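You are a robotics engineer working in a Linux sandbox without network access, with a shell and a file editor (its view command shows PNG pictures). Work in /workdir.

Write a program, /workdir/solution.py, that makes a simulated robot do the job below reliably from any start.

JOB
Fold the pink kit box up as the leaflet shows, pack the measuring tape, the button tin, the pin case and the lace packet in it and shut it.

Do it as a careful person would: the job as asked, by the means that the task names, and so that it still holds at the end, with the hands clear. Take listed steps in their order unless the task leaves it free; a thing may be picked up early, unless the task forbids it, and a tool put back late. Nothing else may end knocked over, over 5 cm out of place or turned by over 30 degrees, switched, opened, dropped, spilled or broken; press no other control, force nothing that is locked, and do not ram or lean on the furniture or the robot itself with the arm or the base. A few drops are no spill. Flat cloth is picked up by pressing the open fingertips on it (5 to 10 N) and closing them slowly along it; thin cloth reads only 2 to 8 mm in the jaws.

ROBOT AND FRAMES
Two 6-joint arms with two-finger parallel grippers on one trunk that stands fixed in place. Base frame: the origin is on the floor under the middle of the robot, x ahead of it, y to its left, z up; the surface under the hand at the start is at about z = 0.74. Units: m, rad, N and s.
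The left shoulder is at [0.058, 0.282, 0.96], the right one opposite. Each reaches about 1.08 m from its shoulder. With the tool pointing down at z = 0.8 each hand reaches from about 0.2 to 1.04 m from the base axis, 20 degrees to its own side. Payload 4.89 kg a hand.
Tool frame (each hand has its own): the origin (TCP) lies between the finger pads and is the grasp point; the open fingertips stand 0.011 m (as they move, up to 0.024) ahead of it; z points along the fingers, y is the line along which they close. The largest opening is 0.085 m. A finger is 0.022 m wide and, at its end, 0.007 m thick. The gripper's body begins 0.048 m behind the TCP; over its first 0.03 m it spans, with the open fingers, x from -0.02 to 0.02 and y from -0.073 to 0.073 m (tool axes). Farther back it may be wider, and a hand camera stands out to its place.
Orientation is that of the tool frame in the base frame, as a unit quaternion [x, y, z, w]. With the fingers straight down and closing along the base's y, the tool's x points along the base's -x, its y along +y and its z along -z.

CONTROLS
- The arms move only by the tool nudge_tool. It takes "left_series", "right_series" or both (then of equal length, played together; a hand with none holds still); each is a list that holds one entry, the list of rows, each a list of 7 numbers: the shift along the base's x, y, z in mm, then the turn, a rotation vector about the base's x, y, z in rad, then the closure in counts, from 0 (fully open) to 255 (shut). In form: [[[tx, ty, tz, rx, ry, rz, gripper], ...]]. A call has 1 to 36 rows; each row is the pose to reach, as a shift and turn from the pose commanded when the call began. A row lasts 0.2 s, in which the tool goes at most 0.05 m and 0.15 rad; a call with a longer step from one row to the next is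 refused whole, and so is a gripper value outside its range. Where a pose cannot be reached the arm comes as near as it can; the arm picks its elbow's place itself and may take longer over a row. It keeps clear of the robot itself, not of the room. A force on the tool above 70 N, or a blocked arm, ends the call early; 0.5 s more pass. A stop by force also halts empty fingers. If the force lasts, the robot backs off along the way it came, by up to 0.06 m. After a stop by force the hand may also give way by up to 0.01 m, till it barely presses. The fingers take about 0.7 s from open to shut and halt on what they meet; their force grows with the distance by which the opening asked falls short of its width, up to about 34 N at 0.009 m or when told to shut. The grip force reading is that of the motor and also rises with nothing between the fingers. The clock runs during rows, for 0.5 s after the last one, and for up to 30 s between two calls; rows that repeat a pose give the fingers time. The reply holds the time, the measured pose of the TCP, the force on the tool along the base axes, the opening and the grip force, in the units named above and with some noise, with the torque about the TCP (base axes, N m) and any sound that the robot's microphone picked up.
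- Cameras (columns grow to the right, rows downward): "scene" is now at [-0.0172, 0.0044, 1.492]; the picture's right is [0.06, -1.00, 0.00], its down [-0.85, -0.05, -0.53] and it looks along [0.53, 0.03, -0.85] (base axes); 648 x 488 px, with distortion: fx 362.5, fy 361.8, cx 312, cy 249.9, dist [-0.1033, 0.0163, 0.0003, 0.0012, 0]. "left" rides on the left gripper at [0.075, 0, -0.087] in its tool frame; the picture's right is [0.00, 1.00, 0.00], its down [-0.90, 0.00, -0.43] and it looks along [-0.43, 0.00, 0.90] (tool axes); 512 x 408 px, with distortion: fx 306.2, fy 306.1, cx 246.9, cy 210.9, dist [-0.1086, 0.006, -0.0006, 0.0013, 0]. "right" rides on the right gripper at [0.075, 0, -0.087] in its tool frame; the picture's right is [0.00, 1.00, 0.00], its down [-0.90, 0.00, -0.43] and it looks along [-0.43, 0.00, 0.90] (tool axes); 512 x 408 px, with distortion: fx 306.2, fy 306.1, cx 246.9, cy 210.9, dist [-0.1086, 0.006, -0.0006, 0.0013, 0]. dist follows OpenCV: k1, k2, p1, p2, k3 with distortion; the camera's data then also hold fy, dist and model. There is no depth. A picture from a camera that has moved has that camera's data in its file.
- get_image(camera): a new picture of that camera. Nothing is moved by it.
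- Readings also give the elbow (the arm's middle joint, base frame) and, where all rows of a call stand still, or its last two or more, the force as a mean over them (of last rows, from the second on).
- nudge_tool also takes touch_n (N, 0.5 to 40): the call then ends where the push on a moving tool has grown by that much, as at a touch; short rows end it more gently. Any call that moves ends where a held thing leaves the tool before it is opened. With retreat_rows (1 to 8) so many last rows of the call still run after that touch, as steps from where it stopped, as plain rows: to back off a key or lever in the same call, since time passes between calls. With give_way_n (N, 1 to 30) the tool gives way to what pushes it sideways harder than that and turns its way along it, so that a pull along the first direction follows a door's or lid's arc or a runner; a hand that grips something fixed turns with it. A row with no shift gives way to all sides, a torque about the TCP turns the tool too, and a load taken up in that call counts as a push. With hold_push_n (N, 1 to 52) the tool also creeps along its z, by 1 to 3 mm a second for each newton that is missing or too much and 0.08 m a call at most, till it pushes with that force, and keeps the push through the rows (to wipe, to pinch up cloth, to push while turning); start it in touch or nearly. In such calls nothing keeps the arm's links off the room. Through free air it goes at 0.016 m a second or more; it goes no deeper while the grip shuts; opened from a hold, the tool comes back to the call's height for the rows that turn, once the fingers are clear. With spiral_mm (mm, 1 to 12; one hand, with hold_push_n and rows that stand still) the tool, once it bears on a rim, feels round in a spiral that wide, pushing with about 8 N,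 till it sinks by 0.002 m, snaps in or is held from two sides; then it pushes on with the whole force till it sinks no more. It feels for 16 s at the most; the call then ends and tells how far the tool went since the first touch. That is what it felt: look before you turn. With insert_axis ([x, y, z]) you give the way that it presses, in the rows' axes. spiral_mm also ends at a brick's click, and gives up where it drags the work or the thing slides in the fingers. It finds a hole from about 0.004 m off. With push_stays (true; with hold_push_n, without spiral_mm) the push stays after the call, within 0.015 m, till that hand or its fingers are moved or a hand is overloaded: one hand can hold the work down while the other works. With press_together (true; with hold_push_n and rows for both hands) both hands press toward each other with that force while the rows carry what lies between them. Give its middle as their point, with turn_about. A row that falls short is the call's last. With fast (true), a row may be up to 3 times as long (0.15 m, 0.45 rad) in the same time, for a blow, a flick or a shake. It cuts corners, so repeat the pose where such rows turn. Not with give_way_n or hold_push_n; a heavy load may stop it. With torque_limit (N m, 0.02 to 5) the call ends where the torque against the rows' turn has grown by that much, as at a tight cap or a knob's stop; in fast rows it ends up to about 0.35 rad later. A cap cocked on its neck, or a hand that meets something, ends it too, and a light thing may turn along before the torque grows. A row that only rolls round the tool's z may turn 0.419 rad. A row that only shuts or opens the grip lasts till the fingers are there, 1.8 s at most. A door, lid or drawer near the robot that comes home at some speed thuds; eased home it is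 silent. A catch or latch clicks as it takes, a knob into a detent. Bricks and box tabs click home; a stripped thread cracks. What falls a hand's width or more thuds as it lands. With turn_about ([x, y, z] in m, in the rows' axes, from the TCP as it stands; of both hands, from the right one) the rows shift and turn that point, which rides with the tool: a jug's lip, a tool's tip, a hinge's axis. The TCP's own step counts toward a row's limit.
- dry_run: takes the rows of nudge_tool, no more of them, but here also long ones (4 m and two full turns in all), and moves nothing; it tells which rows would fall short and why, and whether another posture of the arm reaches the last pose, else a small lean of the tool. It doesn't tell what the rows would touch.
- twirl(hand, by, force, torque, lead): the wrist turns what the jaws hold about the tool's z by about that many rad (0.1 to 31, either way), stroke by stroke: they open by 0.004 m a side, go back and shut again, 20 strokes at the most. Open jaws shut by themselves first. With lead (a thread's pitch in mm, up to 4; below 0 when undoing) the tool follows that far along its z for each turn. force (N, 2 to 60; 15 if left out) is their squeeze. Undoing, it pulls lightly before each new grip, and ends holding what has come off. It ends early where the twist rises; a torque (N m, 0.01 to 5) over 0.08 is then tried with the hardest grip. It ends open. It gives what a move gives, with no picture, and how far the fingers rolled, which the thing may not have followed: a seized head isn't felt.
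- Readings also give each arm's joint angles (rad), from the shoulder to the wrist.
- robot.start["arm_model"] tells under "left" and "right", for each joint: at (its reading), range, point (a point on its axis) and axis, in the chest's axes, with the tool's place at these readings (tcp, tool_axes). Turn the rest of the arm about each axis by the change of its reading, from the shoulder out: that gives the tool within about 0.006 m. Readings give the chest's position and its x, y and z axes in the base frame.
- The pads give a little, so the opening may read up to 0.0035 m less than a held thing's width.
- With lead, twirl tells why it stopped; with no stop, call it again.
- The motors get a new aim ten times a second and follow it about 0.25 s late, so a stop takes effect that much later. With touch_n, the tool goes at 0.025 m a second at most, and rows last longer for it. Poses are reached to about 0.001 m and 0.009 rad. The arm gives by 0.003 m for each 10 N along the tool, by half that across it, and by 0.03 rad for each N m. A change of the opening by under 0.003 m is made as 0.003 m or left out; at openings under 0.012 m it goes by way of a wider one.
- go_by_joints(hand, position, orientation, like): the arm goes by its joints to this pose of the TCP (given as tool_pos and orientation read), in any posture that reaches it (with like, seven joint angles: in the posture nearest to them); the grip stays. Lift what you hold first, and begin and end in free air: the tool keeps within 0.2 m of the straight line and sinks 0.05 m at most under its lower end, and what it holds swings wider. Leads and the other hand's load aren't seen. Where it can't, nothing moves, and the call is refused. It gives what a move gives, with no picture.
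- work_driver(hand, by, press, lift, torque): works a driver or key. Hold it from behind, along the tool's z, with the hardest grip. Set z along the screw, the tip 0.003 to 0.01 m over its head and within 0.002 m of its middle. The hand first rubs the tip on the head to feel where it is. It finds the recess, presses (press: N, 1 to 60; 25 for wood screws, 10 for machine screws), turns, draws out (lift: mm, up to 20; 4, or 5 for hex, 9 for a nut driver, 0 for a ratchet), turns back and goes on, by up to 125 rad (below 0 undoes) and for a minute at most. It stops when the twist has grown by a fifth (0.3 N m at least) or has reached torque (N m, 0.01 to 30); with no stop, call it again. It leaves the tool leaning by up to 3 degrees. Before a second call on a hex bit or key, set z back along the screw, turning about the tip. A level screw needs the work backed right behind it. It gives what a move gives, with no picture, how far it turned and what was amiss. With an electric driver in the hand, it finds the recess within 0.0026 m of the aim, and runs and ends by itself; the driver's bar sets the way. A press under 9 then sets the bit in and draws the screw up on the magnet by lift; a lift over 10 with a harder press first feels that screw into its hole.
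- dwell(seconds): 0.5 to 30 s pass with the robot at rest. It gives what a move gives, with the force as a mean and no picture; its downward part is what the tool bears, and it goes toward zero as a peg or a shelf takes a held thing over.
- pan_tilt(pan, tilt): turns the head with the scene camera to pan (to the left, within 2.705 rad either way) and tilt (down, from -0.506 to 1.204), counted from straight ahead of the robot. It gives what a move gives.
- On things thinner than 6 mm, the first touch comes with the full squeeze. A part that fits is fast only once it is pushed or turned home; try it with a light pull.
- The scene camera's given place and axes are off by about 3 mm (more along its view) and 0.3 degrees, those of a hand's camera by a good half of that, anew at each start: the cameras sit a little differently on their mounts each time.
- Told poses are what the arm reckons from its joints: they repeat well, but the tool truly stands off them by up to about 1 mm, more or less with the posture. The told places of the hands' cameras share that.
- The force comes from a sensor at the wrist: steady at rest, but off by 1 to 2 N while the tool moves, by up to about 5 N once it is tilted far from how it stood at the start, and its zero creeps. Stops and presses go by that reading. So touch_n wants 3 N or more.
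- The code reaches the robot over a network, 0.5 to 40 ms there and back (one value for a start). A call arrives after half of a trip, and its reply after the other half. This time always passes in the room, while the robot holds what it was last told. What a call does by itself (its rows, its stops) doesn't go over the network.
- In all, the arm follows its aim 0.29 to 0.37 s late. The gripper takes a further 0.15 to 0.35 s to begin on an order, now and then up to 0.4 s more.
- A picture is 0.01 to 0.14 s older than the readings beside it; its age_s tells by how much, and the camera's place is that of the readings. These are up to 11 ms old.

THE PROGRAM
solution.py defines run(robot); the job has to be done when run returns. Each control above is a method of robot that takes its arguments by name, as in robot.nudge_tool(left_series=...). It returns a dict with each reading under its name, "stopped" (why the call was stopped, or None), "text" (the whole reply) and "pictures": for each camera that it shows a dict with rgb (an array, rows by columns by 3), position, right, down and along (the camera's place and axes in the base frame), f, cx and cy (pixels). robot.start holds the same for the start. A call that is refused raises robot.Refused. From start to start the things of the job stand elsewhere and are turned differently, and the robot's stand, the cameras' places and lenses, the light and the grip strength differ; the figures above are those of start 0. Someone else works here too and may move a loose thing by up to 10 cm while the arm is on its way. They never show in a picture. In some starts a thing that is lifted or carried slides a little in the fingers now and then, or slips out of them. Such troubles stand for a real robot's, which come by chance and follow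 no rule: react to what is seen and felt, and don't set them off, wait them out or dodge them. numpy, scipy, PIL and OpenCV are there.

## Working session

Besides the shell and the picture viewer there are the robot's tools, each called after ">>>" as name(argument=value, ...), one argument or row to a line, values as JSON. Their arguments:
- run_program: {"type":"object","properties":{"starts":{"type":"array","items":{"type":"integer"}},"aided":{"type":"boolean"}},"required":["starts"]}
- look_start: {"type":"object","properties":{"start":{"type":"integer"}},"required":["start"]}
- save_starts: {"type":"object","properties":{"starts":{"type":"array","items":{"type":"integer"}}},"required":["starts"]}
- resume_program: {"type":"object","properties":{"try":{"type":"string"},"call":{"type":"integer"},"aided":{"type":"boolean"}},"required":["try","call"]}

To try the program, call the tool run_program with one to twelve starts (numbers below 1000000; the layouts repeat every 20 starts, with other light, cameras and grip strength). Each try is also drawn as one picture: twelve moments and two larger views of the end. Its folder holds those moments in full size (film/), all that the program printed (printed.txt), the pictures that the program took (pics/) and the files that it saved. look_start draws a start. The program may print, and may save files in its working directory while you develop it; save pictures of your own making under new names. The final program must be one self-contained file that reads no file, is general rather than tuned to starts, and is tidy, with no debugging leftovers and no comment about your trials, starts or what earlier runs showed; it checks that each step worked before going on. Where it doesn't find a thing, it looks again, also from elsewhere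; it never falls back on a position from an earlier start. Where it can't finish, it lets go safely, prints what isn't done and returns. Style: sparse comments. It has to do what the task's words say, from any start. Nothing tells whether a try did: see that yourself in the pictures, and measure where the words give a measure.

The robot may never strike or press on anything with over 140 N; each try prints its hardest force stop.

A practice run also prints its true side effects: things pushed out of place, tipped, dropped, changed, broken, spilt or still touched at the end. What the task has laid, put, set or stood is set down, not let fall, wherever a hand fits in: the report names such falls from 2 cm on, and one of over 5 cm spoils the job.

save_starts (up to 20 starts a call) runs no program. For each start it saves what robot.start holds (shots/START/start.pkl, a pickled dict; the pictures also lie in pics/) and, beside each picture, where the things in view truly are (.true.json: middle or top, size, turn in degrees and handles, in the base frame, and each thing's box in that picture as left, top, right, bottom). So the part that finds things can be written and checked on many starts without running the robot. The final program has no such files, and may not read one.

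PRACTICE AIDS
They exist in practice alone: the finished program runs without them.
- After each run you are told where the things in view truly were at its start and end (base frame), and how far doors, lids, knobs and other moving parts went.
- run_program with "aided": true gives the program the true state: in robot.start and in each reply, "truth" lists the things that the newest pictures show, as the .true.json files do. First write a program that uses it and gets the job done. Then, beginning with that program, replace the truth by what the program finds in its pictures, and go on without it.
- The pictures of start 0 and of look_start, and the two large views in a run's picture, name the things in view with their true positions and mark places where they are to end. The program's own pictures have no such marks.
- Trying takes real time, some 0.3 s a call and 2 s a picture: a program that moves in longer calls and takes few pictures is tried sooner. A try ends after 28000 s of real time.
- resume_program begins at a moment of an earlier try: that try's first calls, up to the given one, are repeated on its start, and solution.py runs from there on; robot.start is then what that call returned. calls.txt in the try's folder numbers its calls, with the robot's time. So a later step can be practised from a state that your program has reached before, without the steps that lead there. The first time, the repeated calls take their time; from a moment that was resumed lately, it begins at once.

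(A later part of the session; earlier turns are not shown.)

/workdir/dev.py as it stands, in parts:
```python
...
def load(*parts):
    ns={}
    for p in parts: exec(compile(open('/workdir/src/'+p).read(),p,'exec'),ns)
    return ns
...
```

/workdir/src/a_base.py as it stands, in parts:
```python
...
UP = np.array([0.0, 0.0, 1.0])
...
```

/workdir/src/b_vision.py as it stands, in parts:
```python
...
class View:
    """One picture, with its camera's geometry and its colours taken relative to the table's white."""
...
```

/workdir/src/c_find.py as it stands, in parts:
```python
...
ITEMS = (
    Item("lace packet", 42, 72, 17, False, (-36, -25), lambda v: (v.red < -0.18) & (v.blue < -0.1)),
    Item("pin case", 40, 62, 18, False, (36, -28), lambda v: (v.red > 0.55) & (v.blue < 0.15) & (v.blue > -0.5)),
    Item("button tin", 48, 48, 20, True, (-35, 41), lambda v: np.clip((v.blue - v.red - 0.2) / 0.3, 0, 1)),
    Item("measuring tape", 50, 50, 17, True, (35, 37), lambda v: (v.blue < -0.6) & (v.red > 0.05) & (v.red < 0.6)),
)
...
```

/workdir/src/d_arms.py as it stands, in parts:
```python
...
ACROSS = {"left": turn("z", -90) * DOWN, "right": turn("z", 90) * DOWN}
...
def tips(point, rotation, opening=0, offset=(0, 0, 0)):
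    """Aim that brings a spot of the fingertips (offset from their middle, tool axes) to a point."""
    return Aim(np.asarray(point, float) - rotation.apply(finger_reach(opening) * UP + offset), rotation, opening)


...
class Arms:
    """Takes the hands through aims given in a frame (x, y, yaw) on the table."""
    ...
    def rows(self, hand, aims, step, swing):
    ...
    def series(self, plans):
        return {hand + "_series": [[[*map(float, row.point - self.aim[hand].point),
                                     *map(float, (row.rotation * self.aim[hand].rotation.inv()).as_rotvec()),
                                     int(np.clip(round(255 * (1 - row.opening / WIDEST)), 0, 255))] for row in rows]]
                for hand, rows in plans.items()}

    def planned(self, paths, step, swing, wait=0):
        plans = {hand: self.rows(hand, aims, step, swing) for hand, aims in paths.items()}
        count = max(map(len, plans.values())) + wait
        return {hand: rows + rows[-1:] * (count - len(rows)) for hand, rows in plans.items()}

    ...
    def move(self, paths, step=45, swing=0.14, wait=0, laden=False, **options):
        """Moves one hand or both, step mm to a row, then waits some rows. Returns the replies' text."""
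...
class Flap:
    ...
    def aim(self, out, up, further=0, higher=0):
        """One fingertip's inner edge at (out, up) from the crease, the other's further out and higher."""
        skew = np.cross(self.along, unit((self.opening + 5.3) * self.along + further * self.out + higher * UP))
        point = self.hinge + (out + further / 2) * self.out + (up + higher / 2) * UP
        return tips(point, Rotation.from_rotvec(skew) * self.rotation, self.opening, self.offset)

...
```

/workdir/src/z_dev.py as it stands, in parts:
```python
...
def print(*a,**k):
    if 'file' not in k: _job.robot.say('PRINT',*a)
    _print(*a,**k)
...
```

View /workdir/runs/048_start11/film.png

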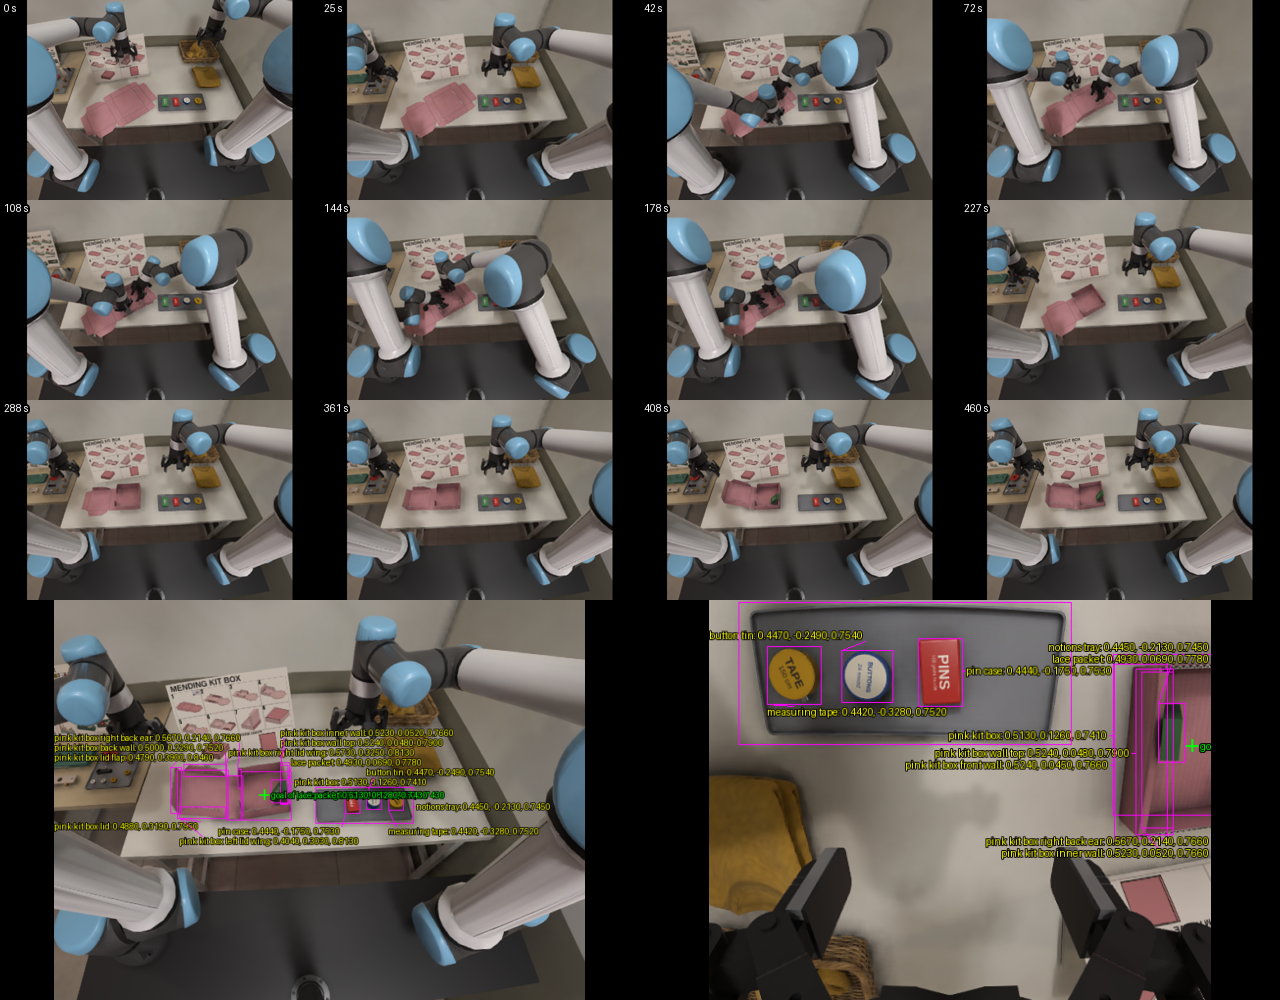

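```bash
cd /workdir && for s in 0 1 4 7 8 13 16; do echo "--- $s"; awk '/== front wall/{f=1} /== (near|far) wing/{f=0} f' runs/048_start$s/moves.txt | grep -E "front_wall|heard|see|PRINT" | tail -n +4 | python3 -c "
import sys,re
for l in sys.stdin:
    m=re.findall(r' (?:fw|wt|iw|nfe|ffe|ns|fs)=-?\d+',l)
    print(l[:110].rstrip() if 'front_wall' not in l else l[:l.index(' o')]+''.join(sorted(m)))"; done
```

```text
--- 0
97 210.1 front_wall r[ -0.1 -50.   19.5] F[-0.2 12.8 -1.5] ffe=90 fs=90 fw=89 iw=62 nfe=90 ns=90 wt=97
98 214.7 front_wall r[ -0.1 -64.7  10.1] F[-0.1 20.4  6.9] ffe=90 fs=90 fw=90 iw=108 nfe=90 ns=90 wt=70
99 216.4 front_wall r[  0.  -77.   56.1] F[0.3 0.3 0.1] ffe=90 fs=90 fw=90 iw=109 nfe=90 ns=90 wt=70
100 218.0 front_wall r[  0.6 -76.8  52.4] F[-4.4 -4.1 25. ] ffe=90 fs=88 fw=90 iw=109 nfe=90 ns=90 wt=70
102 222 see True 130 [510.2 182.3   0.1] [-0.8 -0.7  0.1] ffe=82/90 fbe=80/85 fw*=89/90 wt*=90/70 iw*=90/109
102 222 PRINT front wall: not right yet
103 225.6 front_wall r[   0.6 -167.4   61.6] F[ 0.2 -0.1 -0.2] ffe=90 fs=88 fw=90 iw=108 nfe=90 ns=90 wt=70
104 229.3 front_wall r[ -0.2 -92.5  86.8] F[ 0.1 -0.4  0.2] ffe=90 fs=88 fw=90 iw=108 nfe=90 ns=90 wt=70
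105 237.2 front_wall r[  0.2 -39.4  22. ] F[-0.3  0.3  0.8] ffe=90 fs=88 fw=90 iw=108 nfe=90 ns=90 wt=70
106 239.0 front_wall r[  0.3 -56.6  18.7] F[0.4 0.9 0.3] ffe=90 fs=88 fw=90 iw=108 nfe=90 ns=90 wt=70
107 243.9 front_wall r[ -0.6 -63.4   6.1] F[ 1.2 25.4  0.1] ffe=90 fs=88 fw=90 iw=109 nfe=90 ns=90 wt=71
108 245.5 front_wall r[  0.2 -77.9  56.4] F[-0.4  0.6  0.2] ffe=90 fs=88 fw=90 iw=105 nfe=90 ns=90 wt=74
109 247 ! ['heard: click, click']
109 247.2 front_wall r[  0.3 -76.4  50.9] F[-3.3 -1.5 21.7] ffe=91 fs=89 fw=90 iw=93 nfe=90 ns=90 wt=86
111 251 see True 132 [510.7 181.5  -0.1] [-0.3 -0.5 -0.1] ffe=82/90 fbe=79/85 fw*=90/89 wt*=42/86 iw*=90/93
--- 1
97 212.7 front_wall r[  0.7 -66.3   9.2] F[ 0.5 19.3  5.1] ffe=90 fs=90 fw=90 iw=104 nfe=90 ns=90 wt=76
98 213.8 front_wall r[ -0.  -47.3  63. ] F[-0.2 -0.5 -0.2] ffe=90 fs=90 fw=90 iw=100 nfe=90 ns=90 wt=79
99 215.0 front_wall r[ -0.2 -78.1  55.4] F[-0.1 -0.1  0.1] ffe=90 fs=90 fw=90 iw=99 nfe=90 ns=90 wt=80
100 217 ! ['heard: click, click']
100 216.6 front_wall r[  0.3 -77.   50.1] F[-5.1 -1.7 20.5] ffe=90 fs=90 fw=90 iw=91 nfe=90 ns=90 wt=88
102 220 see True 137 [442.1 145.6  14.7] [ 1.1 -0.4 -0.3] nfe=83/90 fw*=89/89 wt*=98/89 iw*=90/90
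--- 4
97 210.0 front_wall r[  1.2 -42.1   7.3] F[1.6 1.9 1.3] ffe=90 fs=90 fw=89 iw=57 nfe=90 ns=90 wt=97
98 212.9 front_wall r[ -0.7 -65.8   9.5] F[-1.6 20.9  3.4] ffe=90 fs=90 fw=90 iw=106 nfe=90 ns=90 wt=74
99 214.0 front_wall r[ -0.2 -47.4  63.1] F[ 0.3  0.4 -0.1] ffe=90 fs=90 fw=90 iw=100 nfe=90 ns=90 wt=80
100 215.3 front_wall r[ -0.2 -77.7  56.4] F[0.3 0.4 0.2] ffe=90 fs=90 fw=90 iw=99 nfe=90 ns=90 wt=80
101 217 ! ['heard: click, click']
101 217.0 front_wall r[ -0.2 -76.3  50.5] F[-5.4 -0.1 22.2] ffe=90 fs=90 fw=90 iw=90 nfe=90 ns=90 wt=89
103 221 see True 123 [410.8 105.3  -0.2] [ 0.8  0.3 -0.2] fw*=88/89 wt*=90/89 iw*=90/90
--- 7
97 205.4 front_wall r[ -0.2 -49.6  19.2] F[-0.9 12.9 -1.6] ffe=90 fs=90 fw=89 iw=62 nfe=90 ns=90 wt=97
98 210.1 front_wall r[  0.1 -65.1   8.8] F[ 0.2 19.4  3.1] ffe=90 fs=90 fw=90 iw=108 nfe=90 ns=90 wt=73
99 211.7 front_wall r[  0.1 -76.4  55.6] F[0.2 0.1 0.1] ffe=90 fs=90 fw=90 iw=100 nfe=90 ns=90 wt=79
100 213 ! ['heard: click, click']
100 213.3 front_wall r[ -0.  -75.7  50.8] F[-2.3 -4.  23.4] ffe=90 fs=90 fw=91 iw=90 nfe=90 ns=90 wt=90
102 217 see True 122 [456.4 169.8 -11.7] [-1.6 -2.2  0.3] nfe=84/90 ffe=84/90 fw*=91/89 wt*=90/90 iw*=90/90
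--- 8
96 210.7 front_wall r[ -0.3 -51.8  19.6] F[ 0.4 12.  -0.9] ffe=90 fs=90 fw=89 iw=63 nfe=90 ns=90 wt=96
97 216.4 front_wall r[  0.8 -66.2  10.5] F[-1.4 18.9  8.5] ffe=90 fs=90 fw=90 iw=108 nfe=90 ns=90 wt=70
98 219.1 front_wall r[ -0.1 -78.3  56.5] F[0.3 0.4 0.3] ffe=90 fs=90 fw=90 iw=108 nfe=90 ns=90 wt=70
99 220.8 front_wall r[  0.4 -78.3  51. ] F[-3.8 -4.6 25.6] ffe=90 fs=88 fw=90 iw=108 nfe=90 ns=88 wt=70
101 224 see True 131 [452.8 103.4 -12.4] [-1.2 -0.6 -0.4] ffe=83/90 nbe=79/84 fw*=90/90 wt*=90/70 iw*=90/108
101 224 PRINT front wall: not right yet
102 228.5 front_wall r[   0.2 -167.7   61.8] F[0.3 0.7 0.1] ffe=90 fs=88 fw=90 iw=108 nfe=90 ns=88 wt=70
103 232.2 front_wall r[  0.1 -92.7  86.5] F[ 0.1  0.3 -0.1] ffe=90 fs=88 fw=90 iw=108 nfe=90 ns=88 wt=70
104 240.1 front_wall r[  0.2 -39.7  22.3] F[0.2 1.2 0.3] ffe=90 fs=88 fw=90 iw=107 nfe=90 ns=88 wt=70
105 242.0 front_wall r[  0.2 -56.3  19.1] F[ 0.4  1.1 -0.3] ffe=90 fs=88 fw=90 iw=107 nfe=90 ns=88 wt=70
106 246.9 front_wall r[  0.2 -64.4   6.5] F[ 0.4 25.3 -0.2] ffe=90 fs=88 fw=90 iw=109 nfe=90 ns=88 wt=71
107 248.6 front_wall r[  0.1 -78.2  56.3] F[-0.1  0.9  0.5] ffe=90 fs=88 fw=90 iw=106 nfe=90 ns=88 wt=73
108 250 ! ['heard: click, click']
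108 250.3 front_wall r[  0.6 -77.1  49.8] F[-2.5 -0.1 20. ] ffe=91 fs=89 fw=90 iw=95 nfe=91 ns=89 wt=84
110 254 see True 132 [453.  101.9 -12.6] [-1.  -1.1  0.4] ffe=83/90 nbe=79/84 fw*=91/89 wt*=54/85 iw*=90/94
--- 13
108 232.4 front_wall r[  0.3 -65.1   9.3] F[-0.7 23.   4. ] ffe=90 fs=90 fw=90 iw=108 nfe=90 ns=90 wt=72
109 233.5 front_wall r[  0.3 -46.3  63.2] F[ 0.2  0.1 -0.3] ffe=90 fs=90 fw=90 iw=100 nfe=90 ns=90 wt=79
110 234.8 front_wall r[  0.6 -76.8  55.8] F[0.1 0.1 0.1] ffe=90 fs=90 fw=90 iw=100 nfe=90 ns=90 wt=79
111 236 ! ['heard: click, click']
111 236.4 front_wall r[  0.2 -75.5  50.6] F[-3.8 -3.2 22.4] ffe=90 fs=90 fw=90 iw=90 nfe=90 ns=90 wt=89
113 240 see True 146 [390.1 132.7  -0.2] [-0.9 -2.3 -0.2] nfe=83/90 ffe=83/90 fw*=90/89 wt*=90/89 iw*=90/90
--- 16
82 174.2 front_wall r[ -0.5 -50.9  18.1] F[-0.2 10.6 -1.2] ffe=90 fs=90 fw=89 iw=62 nfe=90 ns=90 wt=97
83 178.9 front_wall r[ -0.4 -65.4   9.3] F[-4.7 17.9 10.2] ffe=90 fs=90 fw=90 iw=108 nfe=90 ns=90 wt=70
84 180.5 front_wall r[ -0.3 -78.3  56.3] F[-0.2  0.1  0.4] ffe=90 fs=90 fw=90 iw=108 nfe=90 ns=90 wt=70
85 182.1 front_wall r[  0.4 -78.6  52.3] F[-8.  -1.7 24.5] ffe=90 fs=90 fw=90 iw=108 nfe=90 ns=90 wt=70
87 186 see True 137 [575.8 103.5  36.2] [-1.2 -1.5  0.2] nfe=83/90 ffe=83/90 fw*=89/90 wt*=90/70 iw*=90/108
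87 186 PRINT front wall: not right yet
88 189.6 front_wall r[  -0.2 -167.8   61.7] F[-0.3 -0.6 -0.3] ffe=90 fs=90 fw=90 iw=108 nfe=90 ns=90 wt=70
89 193.2 front_wall r[ -0.3 -92.4  86.3] F[-0.2 -0.8 -0.2] ffe=90 fs=90 fw=90 iw=108 nfe=90 ns=90 wt=70
90 201.0 front_wall r[  0.5 -39.9  22.2] F[-0.4 -0.1  0.2] ffe=90 fs=90 fw=90 iw=107 nfe=90 ns=90 wt=70
91 202.9 front_wall r[  0.  -56.7  18.8] F[-1. -0.  0.] ffe=90 fs=90 fw=90 iw=107 nfe=90 ns=90 wt=70
92 207.7 front_wall r[ -0.4 -62.6   6.4] F[-1.9 23.2  0.8] ffe=90 fs=90 fw=90 iw=109 nfe=90 ns=90 wt=71
93 209.3 front_wall r[ -0.5 -78.2  55.9] F[-0.5  0.1  0.5] ffe=90 fs=90 fw=90 iw=104 nfe=90 ns=90 wt=75
94 211 ! ['heard: click, click']
94 210.9 front_wall r[ -0.2 -77.4  50.3] F[-7.6  0.7 20.2] ffe=90 fs=89 fw=89 iw=92 nfe=90 ns=90 wt=87
96 214 see True 136 [576.4 104.3  36.2] [-0.6 -1.7  0.2] nfe=83/90 ffe=82/90 fw*=89/89 wt*=90/87 iw*=90/92
```

```bash
cd /workdir && awk '/== lace/{f=1} f' runs/048_start11/moves.txt | cut -c1-130 | head -30; echo; awk '/== measuring/{f=1} /== shut/{f=0} f' runs/048_start8/moves.txt | cut -c1-150
```

```text
177 383 == lace packet real 615
178 386.8 withdraw l[ -1.8 290.2 239.7] F[-0.4  0.1 -0.1] o85.1 r[  -0.4 -291.   216.6] F[0.3 0.8 0.2] o85.1 f=59 l=-0 nwg=95 fwg=
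179 388.4 spot_item r[ -52.2 -250.2  115.3] F[-0.7  0.1  0.3] o85.1 f=59 wt=86 nfe=90 fw=89 iw=94 l=-0 nwg=95 fwg=96 ffe=90
180 388 item lace packet [ 452. -100.  -94.] 0.86 (array([   4.,    1., -180.]), 0.752, 0) box [ -51.6 -246.8]
181 390.1 pack r[ -50.7 -247.    47.2] F[ 0.4  0.4 -0.2] o56.2 f=59 nfe=90 fw=89 wt=86 iw=94 ffe=90 l=-0 nwg=95 fwg=96
182 391.9 pack r[ -50.8 -247.1    9.5] F[0.1 0.6 0. ] o56.2 f=59 nfe=90 fw=89 wt=86 iw=94 ffe=90 l=-0 nwg=95 fwg=96
183 393.4 pack r[ -49.8 -247.2   10.1] F[-0.3  0.5  0.8] o41.4 f=59 nfe=90 fw=89 wt=86 iw=94 ffe=90 l=-0 nwg=95 fwg=96
184 398 ! ['stopped in row 22 (right hand): the held thing left the tool; the commanded pose is now the measured one']
184 398.4 pack r[-35.2 -25.4  68.2] F[-0.5  0.1 -0.5] o30.7 wt=86 nfe=90 iw=94 fw=89 ns=89 ffe=90 nbe=86 f=59 fs=89 bw=28
184 398 PRINT lace packet: stopped in row 22 (right hand): the held thing left the tool; the commanded pose is now the measured on
185 401.6 withdraw l[ -1.4 289.9 239.5] F[-0.   1.3 -0.5] o85.1 r[   1.8 -289.7  226.6] F[ 0.6 -0.1 -0.1] o85.1 f=59 l=-0 nwg=95 f
186 403.8 look l[ 50.5  59.8 288.1] F[-0.6  1.6 -0.4] o85.1 fwg=96 fbe=87 f=59 l=-0 fs=89 wt=86 nwg=95 bw=28 nbe=86
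187 404 see True 184 [504.7 149.3  -0.4] [-0.3 -0.7  0.6]
188 405.8 spot_item r[ -51.  -249.7  115. ] F[0.5 0.3 0. ] o85.1 wt=86 nfe=90 fw=89 iw=94 ffe=90 fwg=96 ns=89 fbe=87 f=59
189 406 item lace packet None 0.00  box 
190 408.1 withdraw l[ -2.3 290.  239.1] F[ 0.4  0.5 -0.1] o85.1 r[   2.  -290.1  239.3] F[ 0.2 -0.2 -0.6] o85.1 f=59 l=-0 nwg=95 f
191 408 item lace packet [489. 102.  70.] 0.52 (array([  19.,    1., -109.]), 0.775, 48) box [-15.3 -47.4]
192 410.6 spot_item r[-15.3 -46.6 114.7] F[ 0.6 -0.1 -0.3] o85.1 wt=86 iw=94 fw=89 ns=89 f=59 fs=89 nbe=86 fbe=87 bw=28 l=-0
193 411 item lace packet [479.  93.   8.] 0.67 (array([   9.,   -8., -171.]), 0.775, 48) box [-25.3 -56.5]
194 412.1 pack r[-25.6 -56.8  39.9] F[ 0.1 -0.2  0.3] o85.1 wt=86 iw=94 fw=89 nfe=90 ns=89 fs=89 f=59 nbe=86 fbe=87 bw=28
195 413.9 pack r[-25.3 -56.5  11.8] F[-0.5 -0.1  0.4] o85.1 iw=94 fw=89 wt=86 nfe=90 ns=89 fs=89 f=59 nbe=86 bw=28 fbe=87
196 415.4 pack r[-25.2 -56.4  12.3] F[-0.   0.7  2.2] o63.6 iw=94 fw=89 wt=86 nfe=90 ns=89 fs=89 f=59 nbe=86 bw=28 fbe=87
196 415 PRINT lace packet: the lace packet isn't between the fingers
197 417.8 withdraw l[ -1.9 290.  238.9] F[-0.9  0.7 -0.3] o85.1 r[   2.5 -290.7  230.8] F[0.3 0.2 0. ] o85.1 f=59 l=-0 nwg=95 fwg=
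198 420.0 look l[ 50.8  59.9 287.7] F[-0.9  1.4 -0.5] o85.1 fwg=96 fbe=87 f=59 l=-0 fs=89 nwg=95 wt=86 bw=28 nbe=86
199 420 see True 191 [504.6 147.5  -0.2] [-0.4 -0.5 -0.2]
200 422.4 spot_item r[-25.3 -54.  114. ] F[ 0.8 -0.5  0. ] o85.1 wt=86 iw=94 fw=89 nfe=90 ns=89 fs=89 nbe=86 fbe=87 bw=28 nwg=95
201 422 item lace packet [484.  91.  38.] 0.63 (array([  13.,   -3., -143.]), 0.777, 54) box [-20.4 -56.6]
202 426.1 pack r[-20.5 -56.4  46.1] F[0.3 0.  0.1] o55.9 wt=86 iw=94 nfe=90 fw=89 ns=89 nbe=85 fs=89 bw=26 fbe=86 nwg=95
203 427.9 pack r[-20.2 -56.7   8.6] F[-0.3 -0.1  0.1] o55.9 iw=94 nfe=90 fw=89 wt=86 ns=89 nbe=85 fs=89 bw=26 fbe=86 l=-1

208 440 == measuring tape real 681
209 443.0 spot_item r[ -94.3 -319.   114.8] F[0.6 1.1 0.1] o85.3 f=59 nwg=94 l=-0 fwg=95 nfe=90 wt=85 fw=89 iw=94 bw=29
210 443 item measuring tape [ 296. -191.    0.] 0.84 (array([  1.,   1., -18.]), 0.752, 0) box [ -89.8 -319.8]
211 444.9 pack r[ -90.3 -319.7   45.3] F[0.6 0.7 0.2] o64.4 f=59 nwg=94 l=-0 fwg=95 nfe=90 fw=89 wt=85 iw=94 ffe=90
212 446.8 pack r[ -90.  -319.9   10.3] F[0.1 0.9 0.5] o64.4 f=59 nwg=94 l=-0 fwg=95 nfe=90 fw=89 wt=85 iw=94 ffe=90
213 448.4 pack r[ -90.  -319.9   10.3] F[0.1 0.7 0.6] o41.2 f=59 nwg=94 l=-0 fwg=95 nfe=90 fw=89 wt=85 iw=94 ffe=90
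213 448 PRINT measuring tape: the measuring tape isn't between the fingers
214 451.5 withdraw l[-46.9 286.8 239.5] F[ 0.3 -0.  -0.1] o84.7 r[  79.3 -279.6  226.9] F[ 0.1  0.7 -0.6] o85.3 f=59 nwg=94 l=-0 fwg=95 wt=85 bw=29 nb
215 453.8 look l[ 51.   59.6 288. ] F[-0.3 -0.1 -0.2] o84.7 fwg=95 fbe=86 f=59 l=-0 fs=89 wt=85 nwg=94 bw=29 nbe=84
216 454 see True 196 [454.2 104.2 -12.5] [-0.8  0.2  0.5] nbe=79/84 nwg=112/94
217 457.1 spot_item r[ -90.1 -322.7  115. ] F[0.5 0.8 0.2] o85.3 fwg=95 nfe=90 wt=85 fbe=86 f=59 fw=89 l=-0 fs=89 iw=94
218 457 item measuring tape [ 364. -211.    0.] 0.84 (array([  1.,   1., -24.]), 0.752, 0) box [ -19.6 -327.2]
219 458.6 spot_item r[ -19.1 -327.9  114.3] F[-0.3  0.9 -0.1] o85.3 fwg=95 wt=85 fw=89 nfe=90 iw=94 fbe=86 f=59 l=-0 ffe=90
220 459 item measuring tape [ 364. -211.    0.] 0.83 (array([  1.,   1., -24.]), 0.752, 0) box [ -19.6 -327.2]
221 459.9 pack r[ -19.7 -327.4   45.6] F[0.5 1.  0.2] o64.4 fw=89 wt=85 nfe=90 iw=94 fwg=95 ffe=90 fbe=86 f=59 l=-0
222 461.8 pack r[ -19.6 -327.5    9.9] F[0.2 0.7 0.2] o64.4 fw=89 wt=85 nfe=90 iw=94 fwg=95 ffe=90 fbe=86 f=59 l=-0
223 463.4 pack r[ -19.5 -327.5   10.1] F[-0.1  0.6  3.2] o49.3 fw=89 wt=85 nfe=90 iw=94 fwg=95 ffe=90 fbe=86 f=59 l=-0
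224 467 ! ['right hand out of reach, approached as far as the arm can: row 15 (row 15: the arm would meet the other arm; s']
224 467.1 pack r[ 33.5 -54.2  67.1] F[-0.1  0.3  0.3] o49.3 wt=85 iw=94 ffe=90 fw=89 fs=89 nfe=90 ns=89 fbe=86 bw=29 nbe=84
224 467 PRINT measuring tape: out of reach
225 468.2 let_go r[ 33.6 -54.3  67.2] F[0.  0.4 0.6] o61.2 wt=85 iw=94 ffe=90 fw=89 fs=89 nfe=90 ns=89 fbe=86 bw=29 nbe=84
226 471.1 withdraw l[-47.4 286.4 239.1] F[ 0.2 -0.8  0.5] o84.7 r[  78.5 -279.9  231.4] F[-0.3  0.9 -0.1] o85.3 f=59 nwg=94 l=-0 fwg=95 wt=85 ffe=90 b
227 473.4 look l[ 50.7  59.7 287.9] F[ 0.1 -0.3 -0.6] o84.7 fwg=95 fbe=86 f=59 l=-0 fs=89 nwg=94 wt=85 bw=29 nbe=84
228 473 see True 198 [454.4 103.9 -12.5] [-0.6 -0.1  0.5] nbe=78/84 nwg=112/94
229 476.6 spot_item r[ -20. -327.  115.] F[0.4 0.8 0.3] o84.7 fwg=95 wt=85 fw=89 nfe=90 iw=94 fbe=86 f=59 l=-0 ffe=90
230 477 item measuring tape None 0.00  box 
231 479.6 withdraw l[-47.8 286.5 238.9] F[ 0.4 -0.5 -0.3] o84.7 r[  78.7 -279.9  239.3] F[ 0.4  0.6 -0.2] o85.3 f=59 nwg=94 l=-0 fwg=95 wt=85 ffe=90 b
232 480 item measuring tape [496.  54.   0.] 0.88 (array([15.,  1., 55.]), 0.769, 0) box [ 51.4 -39.7]
233 482.8 spot_item r[ 52.  -39.7 114.6] F[0.6 0.4 0.3] o84.7 wt=85 fs=89 iw=94 fw=89 f=59 fbe=86 ns=89 bw=29 nbe=84 nwg=94
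234 483 item measuring tape [481.  61.   0.] 0.90 (array([ 0.,  8., 55.]), 0.769, 0) box [ 35.3 -36.1]
235 484.1 pack r[ 35.5 -36.1  45.4] F[0.7 0.7 0.3] o64.1 wt=85 iw=94 fw=89 fs=89 fbe=86 ns=89 f=59 bw=29 nbe=84 nwg=94
236 486.0 pack r[ 35.2 -36.2   9.6] F[0.1 0.8 0.1] o64.1 iw=94 fw=89 wt=85 fs=89 fbe=86 ns=89 f=59 bw=29 nbe=84 nwg=94
237 487.6 pack r[ 35.3 -36.3   9.8] F[0.3 0.7 0.2] o49.6 iw=94 fw=89 wt=85 fs=89 fbe=86 ns=89 f=59 bw=29 nbe=84 nwg=94
238 489.7 pack r[34.2 36.7 67.9] F[ 0.   0.4 -0.3] o49.6 fbe=86 fs=89 bw=29 nbe=84 wt=85 iw=94 fw=89 f=59 ns=89 fwg=95
239 490 item measuring tape [497.6 137.6   0. ] 0.49 (array([ 3.6, 12.6, 55. ]), 0.832, 0) box [34.9 42.3]
240 491.0 pack r[34.6 31.5 28.5] F[ 0.5  0.5 -0.2] o49.6 fbe=86 fs=89 bw=29 nbe=84 iw=94 wt=85 fw=89 ns=89 f=59 l=-0
241 493.7 pack r[34.7 31.6  0.7] F[ 0.   0.4 -0.2] o49.6 fbe=86 fs=89 bw=29 nbe=84 iw=94 wt=85 fw=89 ns=89 f=59 l=-0
242 495.3 pack r[34.7 31.6  0.8] F[0.2 0.3 0. ] o58.9 fbe=86 fs=89 bw=29 nbe=84 iw=94 wt=85 fw=89 ns=89 f=59 l=-0
243 497.4 spot_item r[ 34.9  31.7 106.6] F[ 0.6  0.6 -0.4] o84.7 fbe=86 fs=89 wt=85 bw=29 f=59 nbe=84 iw=94 fw=89 ns=89 fwg=95
244 497 item measuring tape [494.5 118.4   0. ] 0.83 (array([ 1.5, -0.6, 55. ]), 0.751, 0) box [36.  22.9]
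```

```bash
cd /workdir && ls runs/048_start8 | tr '\n' ' ' | cut -c1-600; echo; sed -n '222,226p' runs/048_start8/calls.txt | cut -c1-400; ls runs/048_start8/pics | tail -8; ls runs/048_start8/film; awk '/== lace/{f=1} /== measuring/{f=0} f' runs/048_start8/moves.txt | cut -c1-110 | grep -v item | head -24
```

```text
calls.txt dev.txt film film.png moves.txt p012.pkl p015.pkl p018.pkl p030.pkl p033.pkl p041.pkl p044.pkl p047.pkl p059.pkl p067.pkl p070.pkl p073.pkl p085.pkl p101.pkl p110.pkl p113.pkl p116.pkl p128.pkl p140.pkl p143.pkl p146.pkl p157.pkl p160.pkl p163.pkl p171.pkl p216.pkl p228.pkl p247.pkl p268.pkl pics printed.txt solution.py state_back_ears.pkl state_button_tin.pkl state_far_wing.pkl state_first_side.pkl state_flap.pkl state_front_ears.pkl state_front_wall.pkl state_lace_packet.pkl state_measuring_tape.pkl state_near_wing.pkl state_pin_case.pkl state_raise_lid.pkl state_second_side.pkl st

222 461.8 s nudge_tool
223 463.4 s nudge_tool
224 467.1 s nudge_tool
225 468.2 s nudge_tool
226 471.1 s nudge_tool
280_right.json
280_right.png
285_right.json
285_right.png
288_left.json
288_left.png
311_left.json
311_left.png
00_0s.png
01_25s.png
02_52s.png
03_75s.png
04_102s.png
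05_136s.png
06_186s.png
07_240s.png
08_302s.png
09_378s.png
10_471s.png
11_542s.png
171 380 == lace packet real 593
172 383.3 withdraw l[-46.8 287.  238.5] F[-0.2 -0.2  0. ] o84.7 r[  77.7 -280.3  218.9] F[ 0.2  0.9 -0.3] o84.
175 387.9 pack r[ 133.  -279.    46.6] F[0.1 0.4 0.2] o56.0 f=59 nwg=94 l=-0 ffe=90 fwg=95 fw=89 wt=85 iw=94 n
176 389.7 pack r[ 133.4 -279.2    8.9] F[0.4 1.1 0.2] o56.0 f=59 nwg=94 l=-0 ffe=90 fwg=95 fw=89 wt=85 iw=94 n
177 391.3 pack r[ 133.4 -279.2    9. ] F[-0.1  0.9  2.8] o41.2 f=59 nwg=94 l=-0 ffe=90 fwg=95 fw=89 wt=85 iw=9
178 395.4 pack r[-36.1 -25.2  67.7] F[ 0.2  0.6 -0.2] o41.2 wt=85 nfe=90 iw=94 ns=89 fw=89 ffe=90 nbe=84 f=59 
180 396.8 pack r[-36.  -22.8  28.6] F[0.4 0.6 0.1] o41.2 nfe=90 wt=85 ns=89 iw=94 fw=89 nbe=84 ffe=90 fs=89 bw
181 399.5 pack r[-35.8 -22.8   5. ] F[-0.1  0.9  0.7] o41.2 nfe=90 ns=89 iw=94 fw=89 wt=85 nbe=84 ffe=90 fs=89
182 400.8 pack r[-35.8 -22.8   5. ] F[0.  0.8 0.2] o50.8 nfe=90 ns=89 iw=94 fw=89 wt=85 nbe=84 ffe=90 fs=89 bw
184 402 == pin case real 633
187 406.1 pack r[  60.  -292.5   47.2] F[-0.1  0.8  0. ] o53.9 f=59 nwg=94 l=-0 ffe=90 fw=89 wt=85 iw=94 fwg=9
188 408.0 pack r[  60.2 -292.8    9.1] F[0.4 1.1 0.7] o53.9 f=59 nwg=94 l=-0 ffe=90 fw=89 wt=85 iw=94 fwg=95 n
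189 409.6 pack r[  60.2 -292.8    9.1] F[0.5 1.  0.6] o40.0 f=59 nwg=94 l=-0 ffe=90 fw=89 wt=85 iw=94 fwg=95 n
190 413.2 pack r[ 34.8 -28.1  67.5] F[-0.1  0.7  0.1] o40.0 wt=85 iw=94 ffe=90 fw=89 fs=89 nfe=90 fbe=86 f=59 
192 414.6 pack r[ 35.2 -34.2  29.4] F[ 0.4  0.9 -0.2] o40.0 wt=85 ffe=90 iw=94 fw=89 fs=89 nfe=90 fbe=86 ns=89
193 417.3 pack r[ 35.1 -34.4   4.9] F[-0.1  0.9  1.1] o40.0 ffe=90 iw=94 fw=89 wt=85 fs=89 nfe=90 fbe=86 ns=89
194 418.6 pack r[ 35.1 -34.5   4.9] F[-0.3  0.8  0.1] o48.7 ffe=90 iw=94 fw=89 wt=85 fs=89 nfe=90 fbe=86 ns=89
196 420 == button tin real 658
199 424.6 pack r[ -12.3 -309.1   45.6] F[0.4 1.  0.2] o62.3 f=59 nwg=94 l=-0 fw=89 wt=85 fwg=95 iw=94 nfe=90 f
200 426.5 pack r[ -11.8 -309.     9.6] F[-0.1  0.8  0.5] o62.3 f=59 nwg=94 l=-0 fw=89 wt=85 iw=94 fwg=95 nfe=9
201 428.1 pack r[ -11.9 -309.     9.8] F[0.1 0.7 0.5] o48.1 f=59 nwg=94 l=-0 fw=89 wt=85 iw=94 fwg=95 nfe=90 f
202 432.4 pack r[-35.3  42.2  67.2] F[ 0.2  0.6 -0.2] o48.1 nbe=84 ns=89 bw=29 fbe=86 wt=85 iw=94 nfe=90 f=59 
204 433.8 pack r[-34.9  41.   29. ] F[0.6 0.9 0. ] o48.1 nbe=84 ns=89 bw=29 fbe=86 iw=94 wt=85 nfe=90 fw=89 fs
205 436.5 pack r[-34.8  41.2   4.1] F[0.3 1.1 1. ] o48.1 nbe=84 ns=89 bw=29 fbe=86 iw=94 nfe=90 wt=85 fw=89 fs
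```

```bash
cd /workdir && cat dev.py ed.py; for s in 0 1 4 7 8 13 16; do echo "--- $s"; grep -E "item|see" runs/048_start$s/dev.txt | awk '/item/{f=1} f' | grep -v "^.* see" | cut -c1-140 | awk 'NR%3==2'; tail -3 runs/048_start$s/dev.txt | head -2| cut -c1-200; done
```

```text
import sys,pickle,json,glob,time,os
def load(*parts):
    ns={}
    for p in parts: exec(compile(open('/workdir/src/'+p).read(),p,'exec'),ns)
    return ns
def shot(s):
    d=pickle.load(open(f'/workdir/shots/{s}/start.pkl','rb')); T={}
    for f in sorted(glob.glob(f'/workdir/shots/{s}/pics/*.true.json')):
        j=json.load(open(f)); L=j if isinstance(j,list) else j.get('things',j)
        for t in L: T[t['name']]=t
    return d,T
def sub(f,a,b,n=1):
    p='/workdir/src/'+f; s=open(p).read()
    assert s.count(a)>=1,(f,a)
    assert n==0 or s.count(a)==n,(f,a,s.count(a))
    open(p,'w').write(s.replace(a,b))
--- 0
180 390 item lace packet [473.5 155.6   0. ] 0.74 (array([-0.5, -1.4,  1. ]), 0.814, 0) box [-37. -25.]
192 408 item pin case [544.5 154.1  -6. ] 0.49 (array([-0.5,  1.1, -6. ]), 0.814, 0) box [ 34. -26.]
204 427 item button tin [475.  225.6   0. ] 0.35 (array([-0. ,  0.6, 12. ]), 0.816, 0) box [-36.  45.]
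216 447 item measuring tape None 0.44  box 
240 487 ! ['stopped in row 3 (left hand): the held thing left the tool; the commanded pose is now the measured one']
245 495 see True 103 [512.2 183.6  -0.2] [-0.8 -0.4 -0.2] nbe=78/89 f*=86/86 bw*=85/87 l*=113/94
--- 1
193 395 item lace packet [396.8  67.1  -2. ] 0.76 (array([-0.2, -0.9, -2. ]), 0.814, 0) box [-36. -25.]
205 412 item pin case [466.9  70.3  -4. ] 0.63 (array([-0.1,  5.3, -2. ]), 0.815, 0) box [ 34. -22.]
217 430 item button tin [396.7 136.1   0. ] 0.37 (array([-0.3,  1.1,  7. ]), 0.816, 0) box [-36.  44.]
229 448 item measuring tape [464.7 126.3   0. ] 0.54 (array([ -1.3,  -2.7, -21. ]), 0.814, 0) box [32. 34.]
250 485 ! ['stopped in row 1 (left hand): the held thing left the tool; the commanded pose is now the measured one']
258 496 see True 129 [433.2  94.6   0.2] [ 0.2 -0.4  0.2] nbe=76/89 f*=86/85 bw*=86/88 l*=95/94
--- 4
189 389 item lace packet [431.3   8.2  -4. ] 0.70 (array([  -0.7,   -1.8, -183. ]), 0.809, 1) box [-36. -28.]
201 406 item pin case [502.2  14.4  -4. ] 0.54 (array([   0.2,    5.4, -183. ]), 0.814, 0) box [ 34.9 -21. ]
213 424 item button tin [433.   82.2   0. ] 0.36 (array([   1. ,    2.2, -167. ]), 0.816, 0) box [-35.  46.]
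225 443 item measuring tape [500.   76.4   0. ] 0.53 (array([  -1. ,    3.4, -190. ]), 0.814, 0) box [32. 41.]
248 484 ! ['stopped in row 3 (left hand): the held thing left the tool; the commanded pose is now the measured one']
254 493 see True 133 [467.5  38.1  -0.8] [ 0.5 -0.9  0.2] nbe=77/89 f*=86/86 bw*=86/87 l*=95/94
--- 7
171 354 item lace packet [417.8 149.7 -10. ] 0.72 (array([   0.8,   -0.3, -178. ]), 0.814, 0) box [-35.4 -27.9]
183 372 item pin case [485.7 130.2 -12. ] 0.58 (array([   0.7,    1.2, -180. ]), 0.815, 0) box [ 35.1 -33.1]
195 392 item button tin [432.4 218.1   0. ] 0.35 (array([   0.4,    2.1, -178. ]), 0.815, 0) box [-35.2  42. ]
207 411 item measuring tape [498.1 192.    0. ] 0.56 (array([   0.1,   -5. , -206. ]), 0.814, 0) box [34.5 29.9]
231 451 ! ['stopped in row 3 (left hand): the held thing left the tool; the commanded pose is now the measured one']
236 458 see True 134 [459.4 171.4 -12. ] [ 0.4 -1.6 -0. ] nbe=83/89 f*=86/86 bw*=86/87 l*=95/93
--- 8
179 395 item lace packet [412.7  83.  -12. ] 0.76 (array([-0.3, -1. ,  1. ]), 0.814, 1) box [-35.6 -27. ]
191 413 item pin case [482.4  72.6 -10. ] 0.63 (array([1.4, 4.6, 2. ]), 0.815, 0) box [ 34.7 -21.9]
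203 432 item button tin [428.3 151.1   0. ] 0.33 (array([ 0.3,  1.1, 10. ]), 0.816, 0) box [-35.2  43. ]
218 457 item measuring tape [ 364. -211.    0.] 0.84 (array([  1.,   1., -24.]), 0.752, 0) box [ -19.6 -327.2]
232 480 item measuring tape [496.  54.   0.] 0.88 (array([15.,  1., 55.]), 0.769, 0) box [ 51.4 -39.7]
244 497 item measuring tape [494.5 118.4   0. ] 0.83 (array([ 1.5, -0.6, 55. ]), 0.751, 0) box [36.  22.9]
262 530 ! ['stopped in row 3 (left hand): the held thing left the tool; the commanded pose is now the measured one']
268 539 see True 135 [456.1 104.4 -12.6] [ 0.1 -0.6 -0.6] nbe=77/90 nwg=112/94 f*=86/87 bw*=86/87 l*=94/93
--- 13
203 416 item lace packet [399.7  58.    0. ] 0.73 (array([  -1.3,   -3. , -180. ]), 0.814, 0) box [-38. -27.]
215 433 item pin case [471.7  54.1  -2. ] 0.64 (array([  -0.3,   -3.9, -182. ]), 0.814, 0) box [ 34. -31.]
227 452 item button tin [400.7 134.    0. ] 0.34 (array([  -1.3,    5. , -180. ]), 0.815, 0) box [-37.  49.]
239 470 item measuring tape [468.7 118.1   0. ] 0.56 (array([  -2.3,   -3.9, -209. ]), 0.814, 0) box [31. 33.]
247 483 see True 202 [437.2  87.3   0.1] [-1.8 -1.7  0.1]
267 518 see True 123 [438.7  87.6   0.1] [-0.3 -1.4  0.1] nbe=81/89 f*=86/86 bw*=86/88 l*=95/94
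--- 16
177 375 item lace packet [540.1  72.6   2. ] 0.76 (array([   0.1,   -1.4, -178. ]), 0.815, 0) box [-36. -25.]
189 393 item pin case [611.1  68.7   0. ] 0.58 (array([   1.1,   -4.3, -182. ]), 0.815, 0) box [ 35. -29.]
201 411 item button tin [541.  140.6   0. ] 0.38 (array([   1. ,   -1.4, -170. ]), 0.816, 0) box [-35.  43.]
213 430 item measuring tape [608.  135.7   0. ] 0.55 (array([  -2. ,   -2.3, -198. ]), 0.814, 0) box [32. 38.]
237 470 ! ['stopped in row 3 (left hand): the held thing left the tool; the commanded pose is now the measured one']
242 478 see True 130 [577.  100.8   0.4] [-0.  -1.2  0.4] nbe=81/89 f*=86/86 bw*=87/87 l*=94/93
```

```bash
cd /workdir && cat > /tmp/exp.py <<'EOF'

def run(robot):
    np.set_printoptions(precision=2, suppress=True, linewidth=200)
    A=Arms(robot); A.frame=np.array([454.2,104.2,-12.5]); A.aim['right']=A.aim['right']._replace(opening=41)
    print(robot.start['left_joint angles'], robot.start['right_joint angles'])
    here=A.here('right'); print(here.point, here.rotation.as_quat())
    def above(point, height): return tips((*point, height), ACROSS["right"], 50)._replace(opening=41)
    paths={'right':[here._replace(point=here.point+30*UP), above((35,-140),69), above((35,37),69)]}
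    print(robot.dry_run(**A.series(A.planned(paths,25,0.12,1)))['text'][:900])
    try: A.move(paths,25,0.12,wait=1,laden=True)
    except Stopped as s: print('stopped',s)
    print(A.reading['text'][:1200])
EOF
cat src/a_base.py src/b_vision.py src/c_find.py src/d_arms.py /tmp/exp.py > solution.py
```

```text
(no output)
```

>>> resume_program(
  try="048_start8",
  call=223,
)

```text
start 8: the program ran to its end; ended at 467 s after 2 calls; force stops 0; side effects: kit tape is still touched; picture: runs/049_start8/film.png
truly, at the start (base frame, m): pink kit box middle [0.33, 0.087, 0.741], turned 9.0 degrees; measuring tape middle [0.295, -0.192, 0.752], turned -72.0 degrees; pink kit box inside top [0.329, 0.089, 0.743], turned 9.0 degrees; button tin middle [0.374, -0.198, 0.754], turned -100.0 degrees; pin case middle [0.448, -0.196, 0.753], turned -88.0 degrees; lace packet middle [0.522, -0.201, 0.752], turned -95.0 degrees; box leaflet middle [0.739, 0.104, 0.873], turned -106.0 degrees; pink kit box right side middle [0.444, 0.104, 0.741], turned to 0.0 degrees (shut 90.0, open 0.0); pink kit box right back ear middle [0.428, 0.208, 0.741], turned to 0.0 degrees (shut 90.0, open 0.0); pink kit box right front ear middle [0.46, -0.002, 0.741], turned to -0.0 degrees (shut 90.0, open 0.0); folded yellow t-shirt middle [0.562, -0.495, 0.771], turned -89.0 degrees; folded yellow t-shirt middle [0.572, -0.491, 0.75], turned -91.0 degrees; pink kit box right lid wing middle [0.403, 0.31, 0.741], turned to 0.0 degrees (shut 90.0, open 0.0); pink kit box back wall middle [0.314, 0.192, 0.741], turned to -0.0 degrees (shut 90.0, open 0.0); pink kit box front wall middle [0.345, -0.018, 0.741], turned to -0.0 degrees (shut 90.0, open 0.0); yellow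 t-shirt middle [0.845, -0.497, 0.78], its own corners (two of the hem, then the upper outer ends) [[0.829, -0.543, 0.749], [0.833, -0.478, 0.749], [0.828, -0.411, 0.749], [0.886, -0.558, 0.749]], the middle of its top edge [0.838, -0.456, 0.782], 19% lying open
truly, at the end (base frame, m): pink kit box middle [0.455, 0.104, 0.741], turned -13.0 degrees; measuring tape middle [0.476, 0.041, 0.814], turned -66.0 degrees; pink kit box inside top [0.456, 0.106, 0.743], turned -13.0 degrees; button tin middle [0.428, 0.149, 0.753], turned -100.0 degrees; pin case middle [0.48, 0.062, 0.752], turned -102.0 degrees; lace packet middle [0.413, 0.087, 0.751], turned -103.0 degrees; pink kit box wall top middle [0.438, 0.028, 0.79], turned to 84.6 degrees (shut 90.0, open 0.0); pink kit box right front ear middle [0.499, 0.014, 0.766], turned to 89.6 degrees (shut 90.0, open 0.0); pink kit box inner wall middle [0.439, 0.031, 0.767], turned to 94.5 degrees (shut 90.0, open 0.0); pink kit box front wall middle [0.437, 0.024, 0.766], turned to 89.4 degrees (shut 90.0, open 0.0); pink kit box right side middle [0.545, 0.084, 0.766], turned to 88.9 degrees (shut 90.0, open 0.0); pink kit box left side middle [0.365, 0.124, 0.766], turned to 88.9 degrees (shut 90.0, open 0.0); pink kit box right back ear middle [0.536, 0.168, 0.766], turned to 86.3 degrees (shut 90.0, open 0.0); pink kit box back wall middle [0.478, 0.205, 0.753], turned to 28.8 degrees (shut 90.0, open 0.0); pink kit box left back ear middle [0.409, 0.197, 0.766], turned to 84.3 degrees (shut 90.0, open 0.0); pink kit box right lid wing middle [0.579, 0.266, 0.819], turned to 95.0 degrees (shut 90.0, open 0.0)
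truly, parts that move: pink kit box right side turns from 90 (shut) to 0 (open) degrees: 0 at the start, 0 to 147 on the way, 88.9 at the end; pink kit box right back ear turns from 90 (shut) to 0 (open) degrees: 0 at the start, -28.6 to 157.6 on the way, 86.3 at the end; pink kit box right front ear turns from 90 (shut) to 0 (open) degrees: -0 at the start, -28.7 to 154 on the way, 89.6 at the end; pink kit box right lid wing turns from 90 (shut) to 0 (open) degrees: 0 at the start, 0 to 164.7 on the way, 95 at the end; pink kit box back wall turns from 90 (shut) to 0 (open) degrees: -0 at the start, -0.2 to 80.6 on the way, 28.8 at the end; pink kit box front wall turns from 90 (shut) to 0 (open) degrees: -0 at the start, -0 to 90.5 on the way, 89.4 at the end; pink kit box lid flap turns from 90 (shut) to 0 (open) degrees: 0 at the start, 0 to 117.5 on the way, 59.1 at the end; pink kit box lid turns from 90 (shut) to 0 (open) degrees: 0 at the start, -0.2 to 7.3 on the way, -0.1 at the end
[0.276, 0.209, 0.0, 1.564, 1.545, 1.56, 0.054] [0.225, 0.229, 0.0, 2.531, 2.763, 1.564, -1.129]
[ -19.66 -327.62   28.3 ] [-0.71  0.71  0.    0.  ]
right hand would fall short: row 14, 15, 16, 17, 18, 19 (row 14: the arm would meet the other arm; short by 0.004 m and 0.0 rad; no clear posture reaches the last pose from here; it does with the tool turned by [-0.052, -0.262, 0.0] rad about the base axes)
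stopped out of reach
t: 466.9
left_tool_pos: [0.5186, 0.1483, 1.0385]
left_orientation: [0.11, 0.987, 0.014, -0.113]
left_contact_force: [0.1, -0.4, -0.5]
left_wrist_torque: [0.08, 0.04, -0.01]
left_opening: 0.0847
left_grasp_force: 0.0
left_joint angles: [0.276, 0.209, 0.0, 1.564, 1.545, 1.562, 0.054]
left_elbow: [0.1431, 0.3891, 1.376]
right_tool_pos: [0.476, 0.0417, 0.8294]
right_orientation: [-0.627, 0.779, 0.002, 0.002]
right_contact_force: [0.3, 0.3, 0.1]
right_wrist_torque: [-0.04, 0.05, -0.01]
right_opening: 0.0493
right_grasp_force: 33.7
right_joint angles: [0.618, 0.518, 0.0, 1.77, 2.293, 1.567, -0.737]
right_elbow: [0.228, -0.2921, 1.3291]
right hand out of reach, approached as far as the arm can: row 14 (row 14: the arm would meet the other arm; short by 0.004 m and 0.0 rad)
right joints allow a turn about the tool's z of: [3.665, -2.269]
chest position: [-0.0001, 0.0003, 0.9597]
chest axes: [[1.0, 0.0001, 0.0], [-0.0001, 1.0, 0.0], [0.0, 0.0, 1.0]]
head pan, tilt: [-0.072, 1.079]
```

```bash
cd /workdir && cat > t9.py <<'EOF'
from dev import *
import numpy as np, cv2
g=load('a_base.py','b_vision.py','c_find.py'); View=g['View']; ITEMS=g['ITEMS']
fs=sys.argv[1:]; rows=[]
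for f in fs:
    pic,T=pickle.load(open(f,'rb')); v=View(pic); im=pic['rgb'].copy(); m=np.zeros_like(im)
    for it,c in zip(ITEMS,[(0,255,0),(255,0,0),(0,128,255),(255,255,0)]): m[it.colour(v)>0.5]=c
    rows.append(np.vstack([im,m]))
cv2.imwrite('/tmp/m.png',np.hstack(rows)[...,::-1])
print(T.get('lace packet'))
EOF
python t9.py runs/048_start8/v174.pkl runs/048_start8/v244.pkl runs/048_start11/v201.pkl
```

```text
{'name': 'lace packet', 'centre': [0.471, 0.094, 0.777], 'size': [0.072, 0.042, 0.017], 'yaw': 91.0, 'tilt': 54, 'foot_top_z': [0.743, 0.811]}
```

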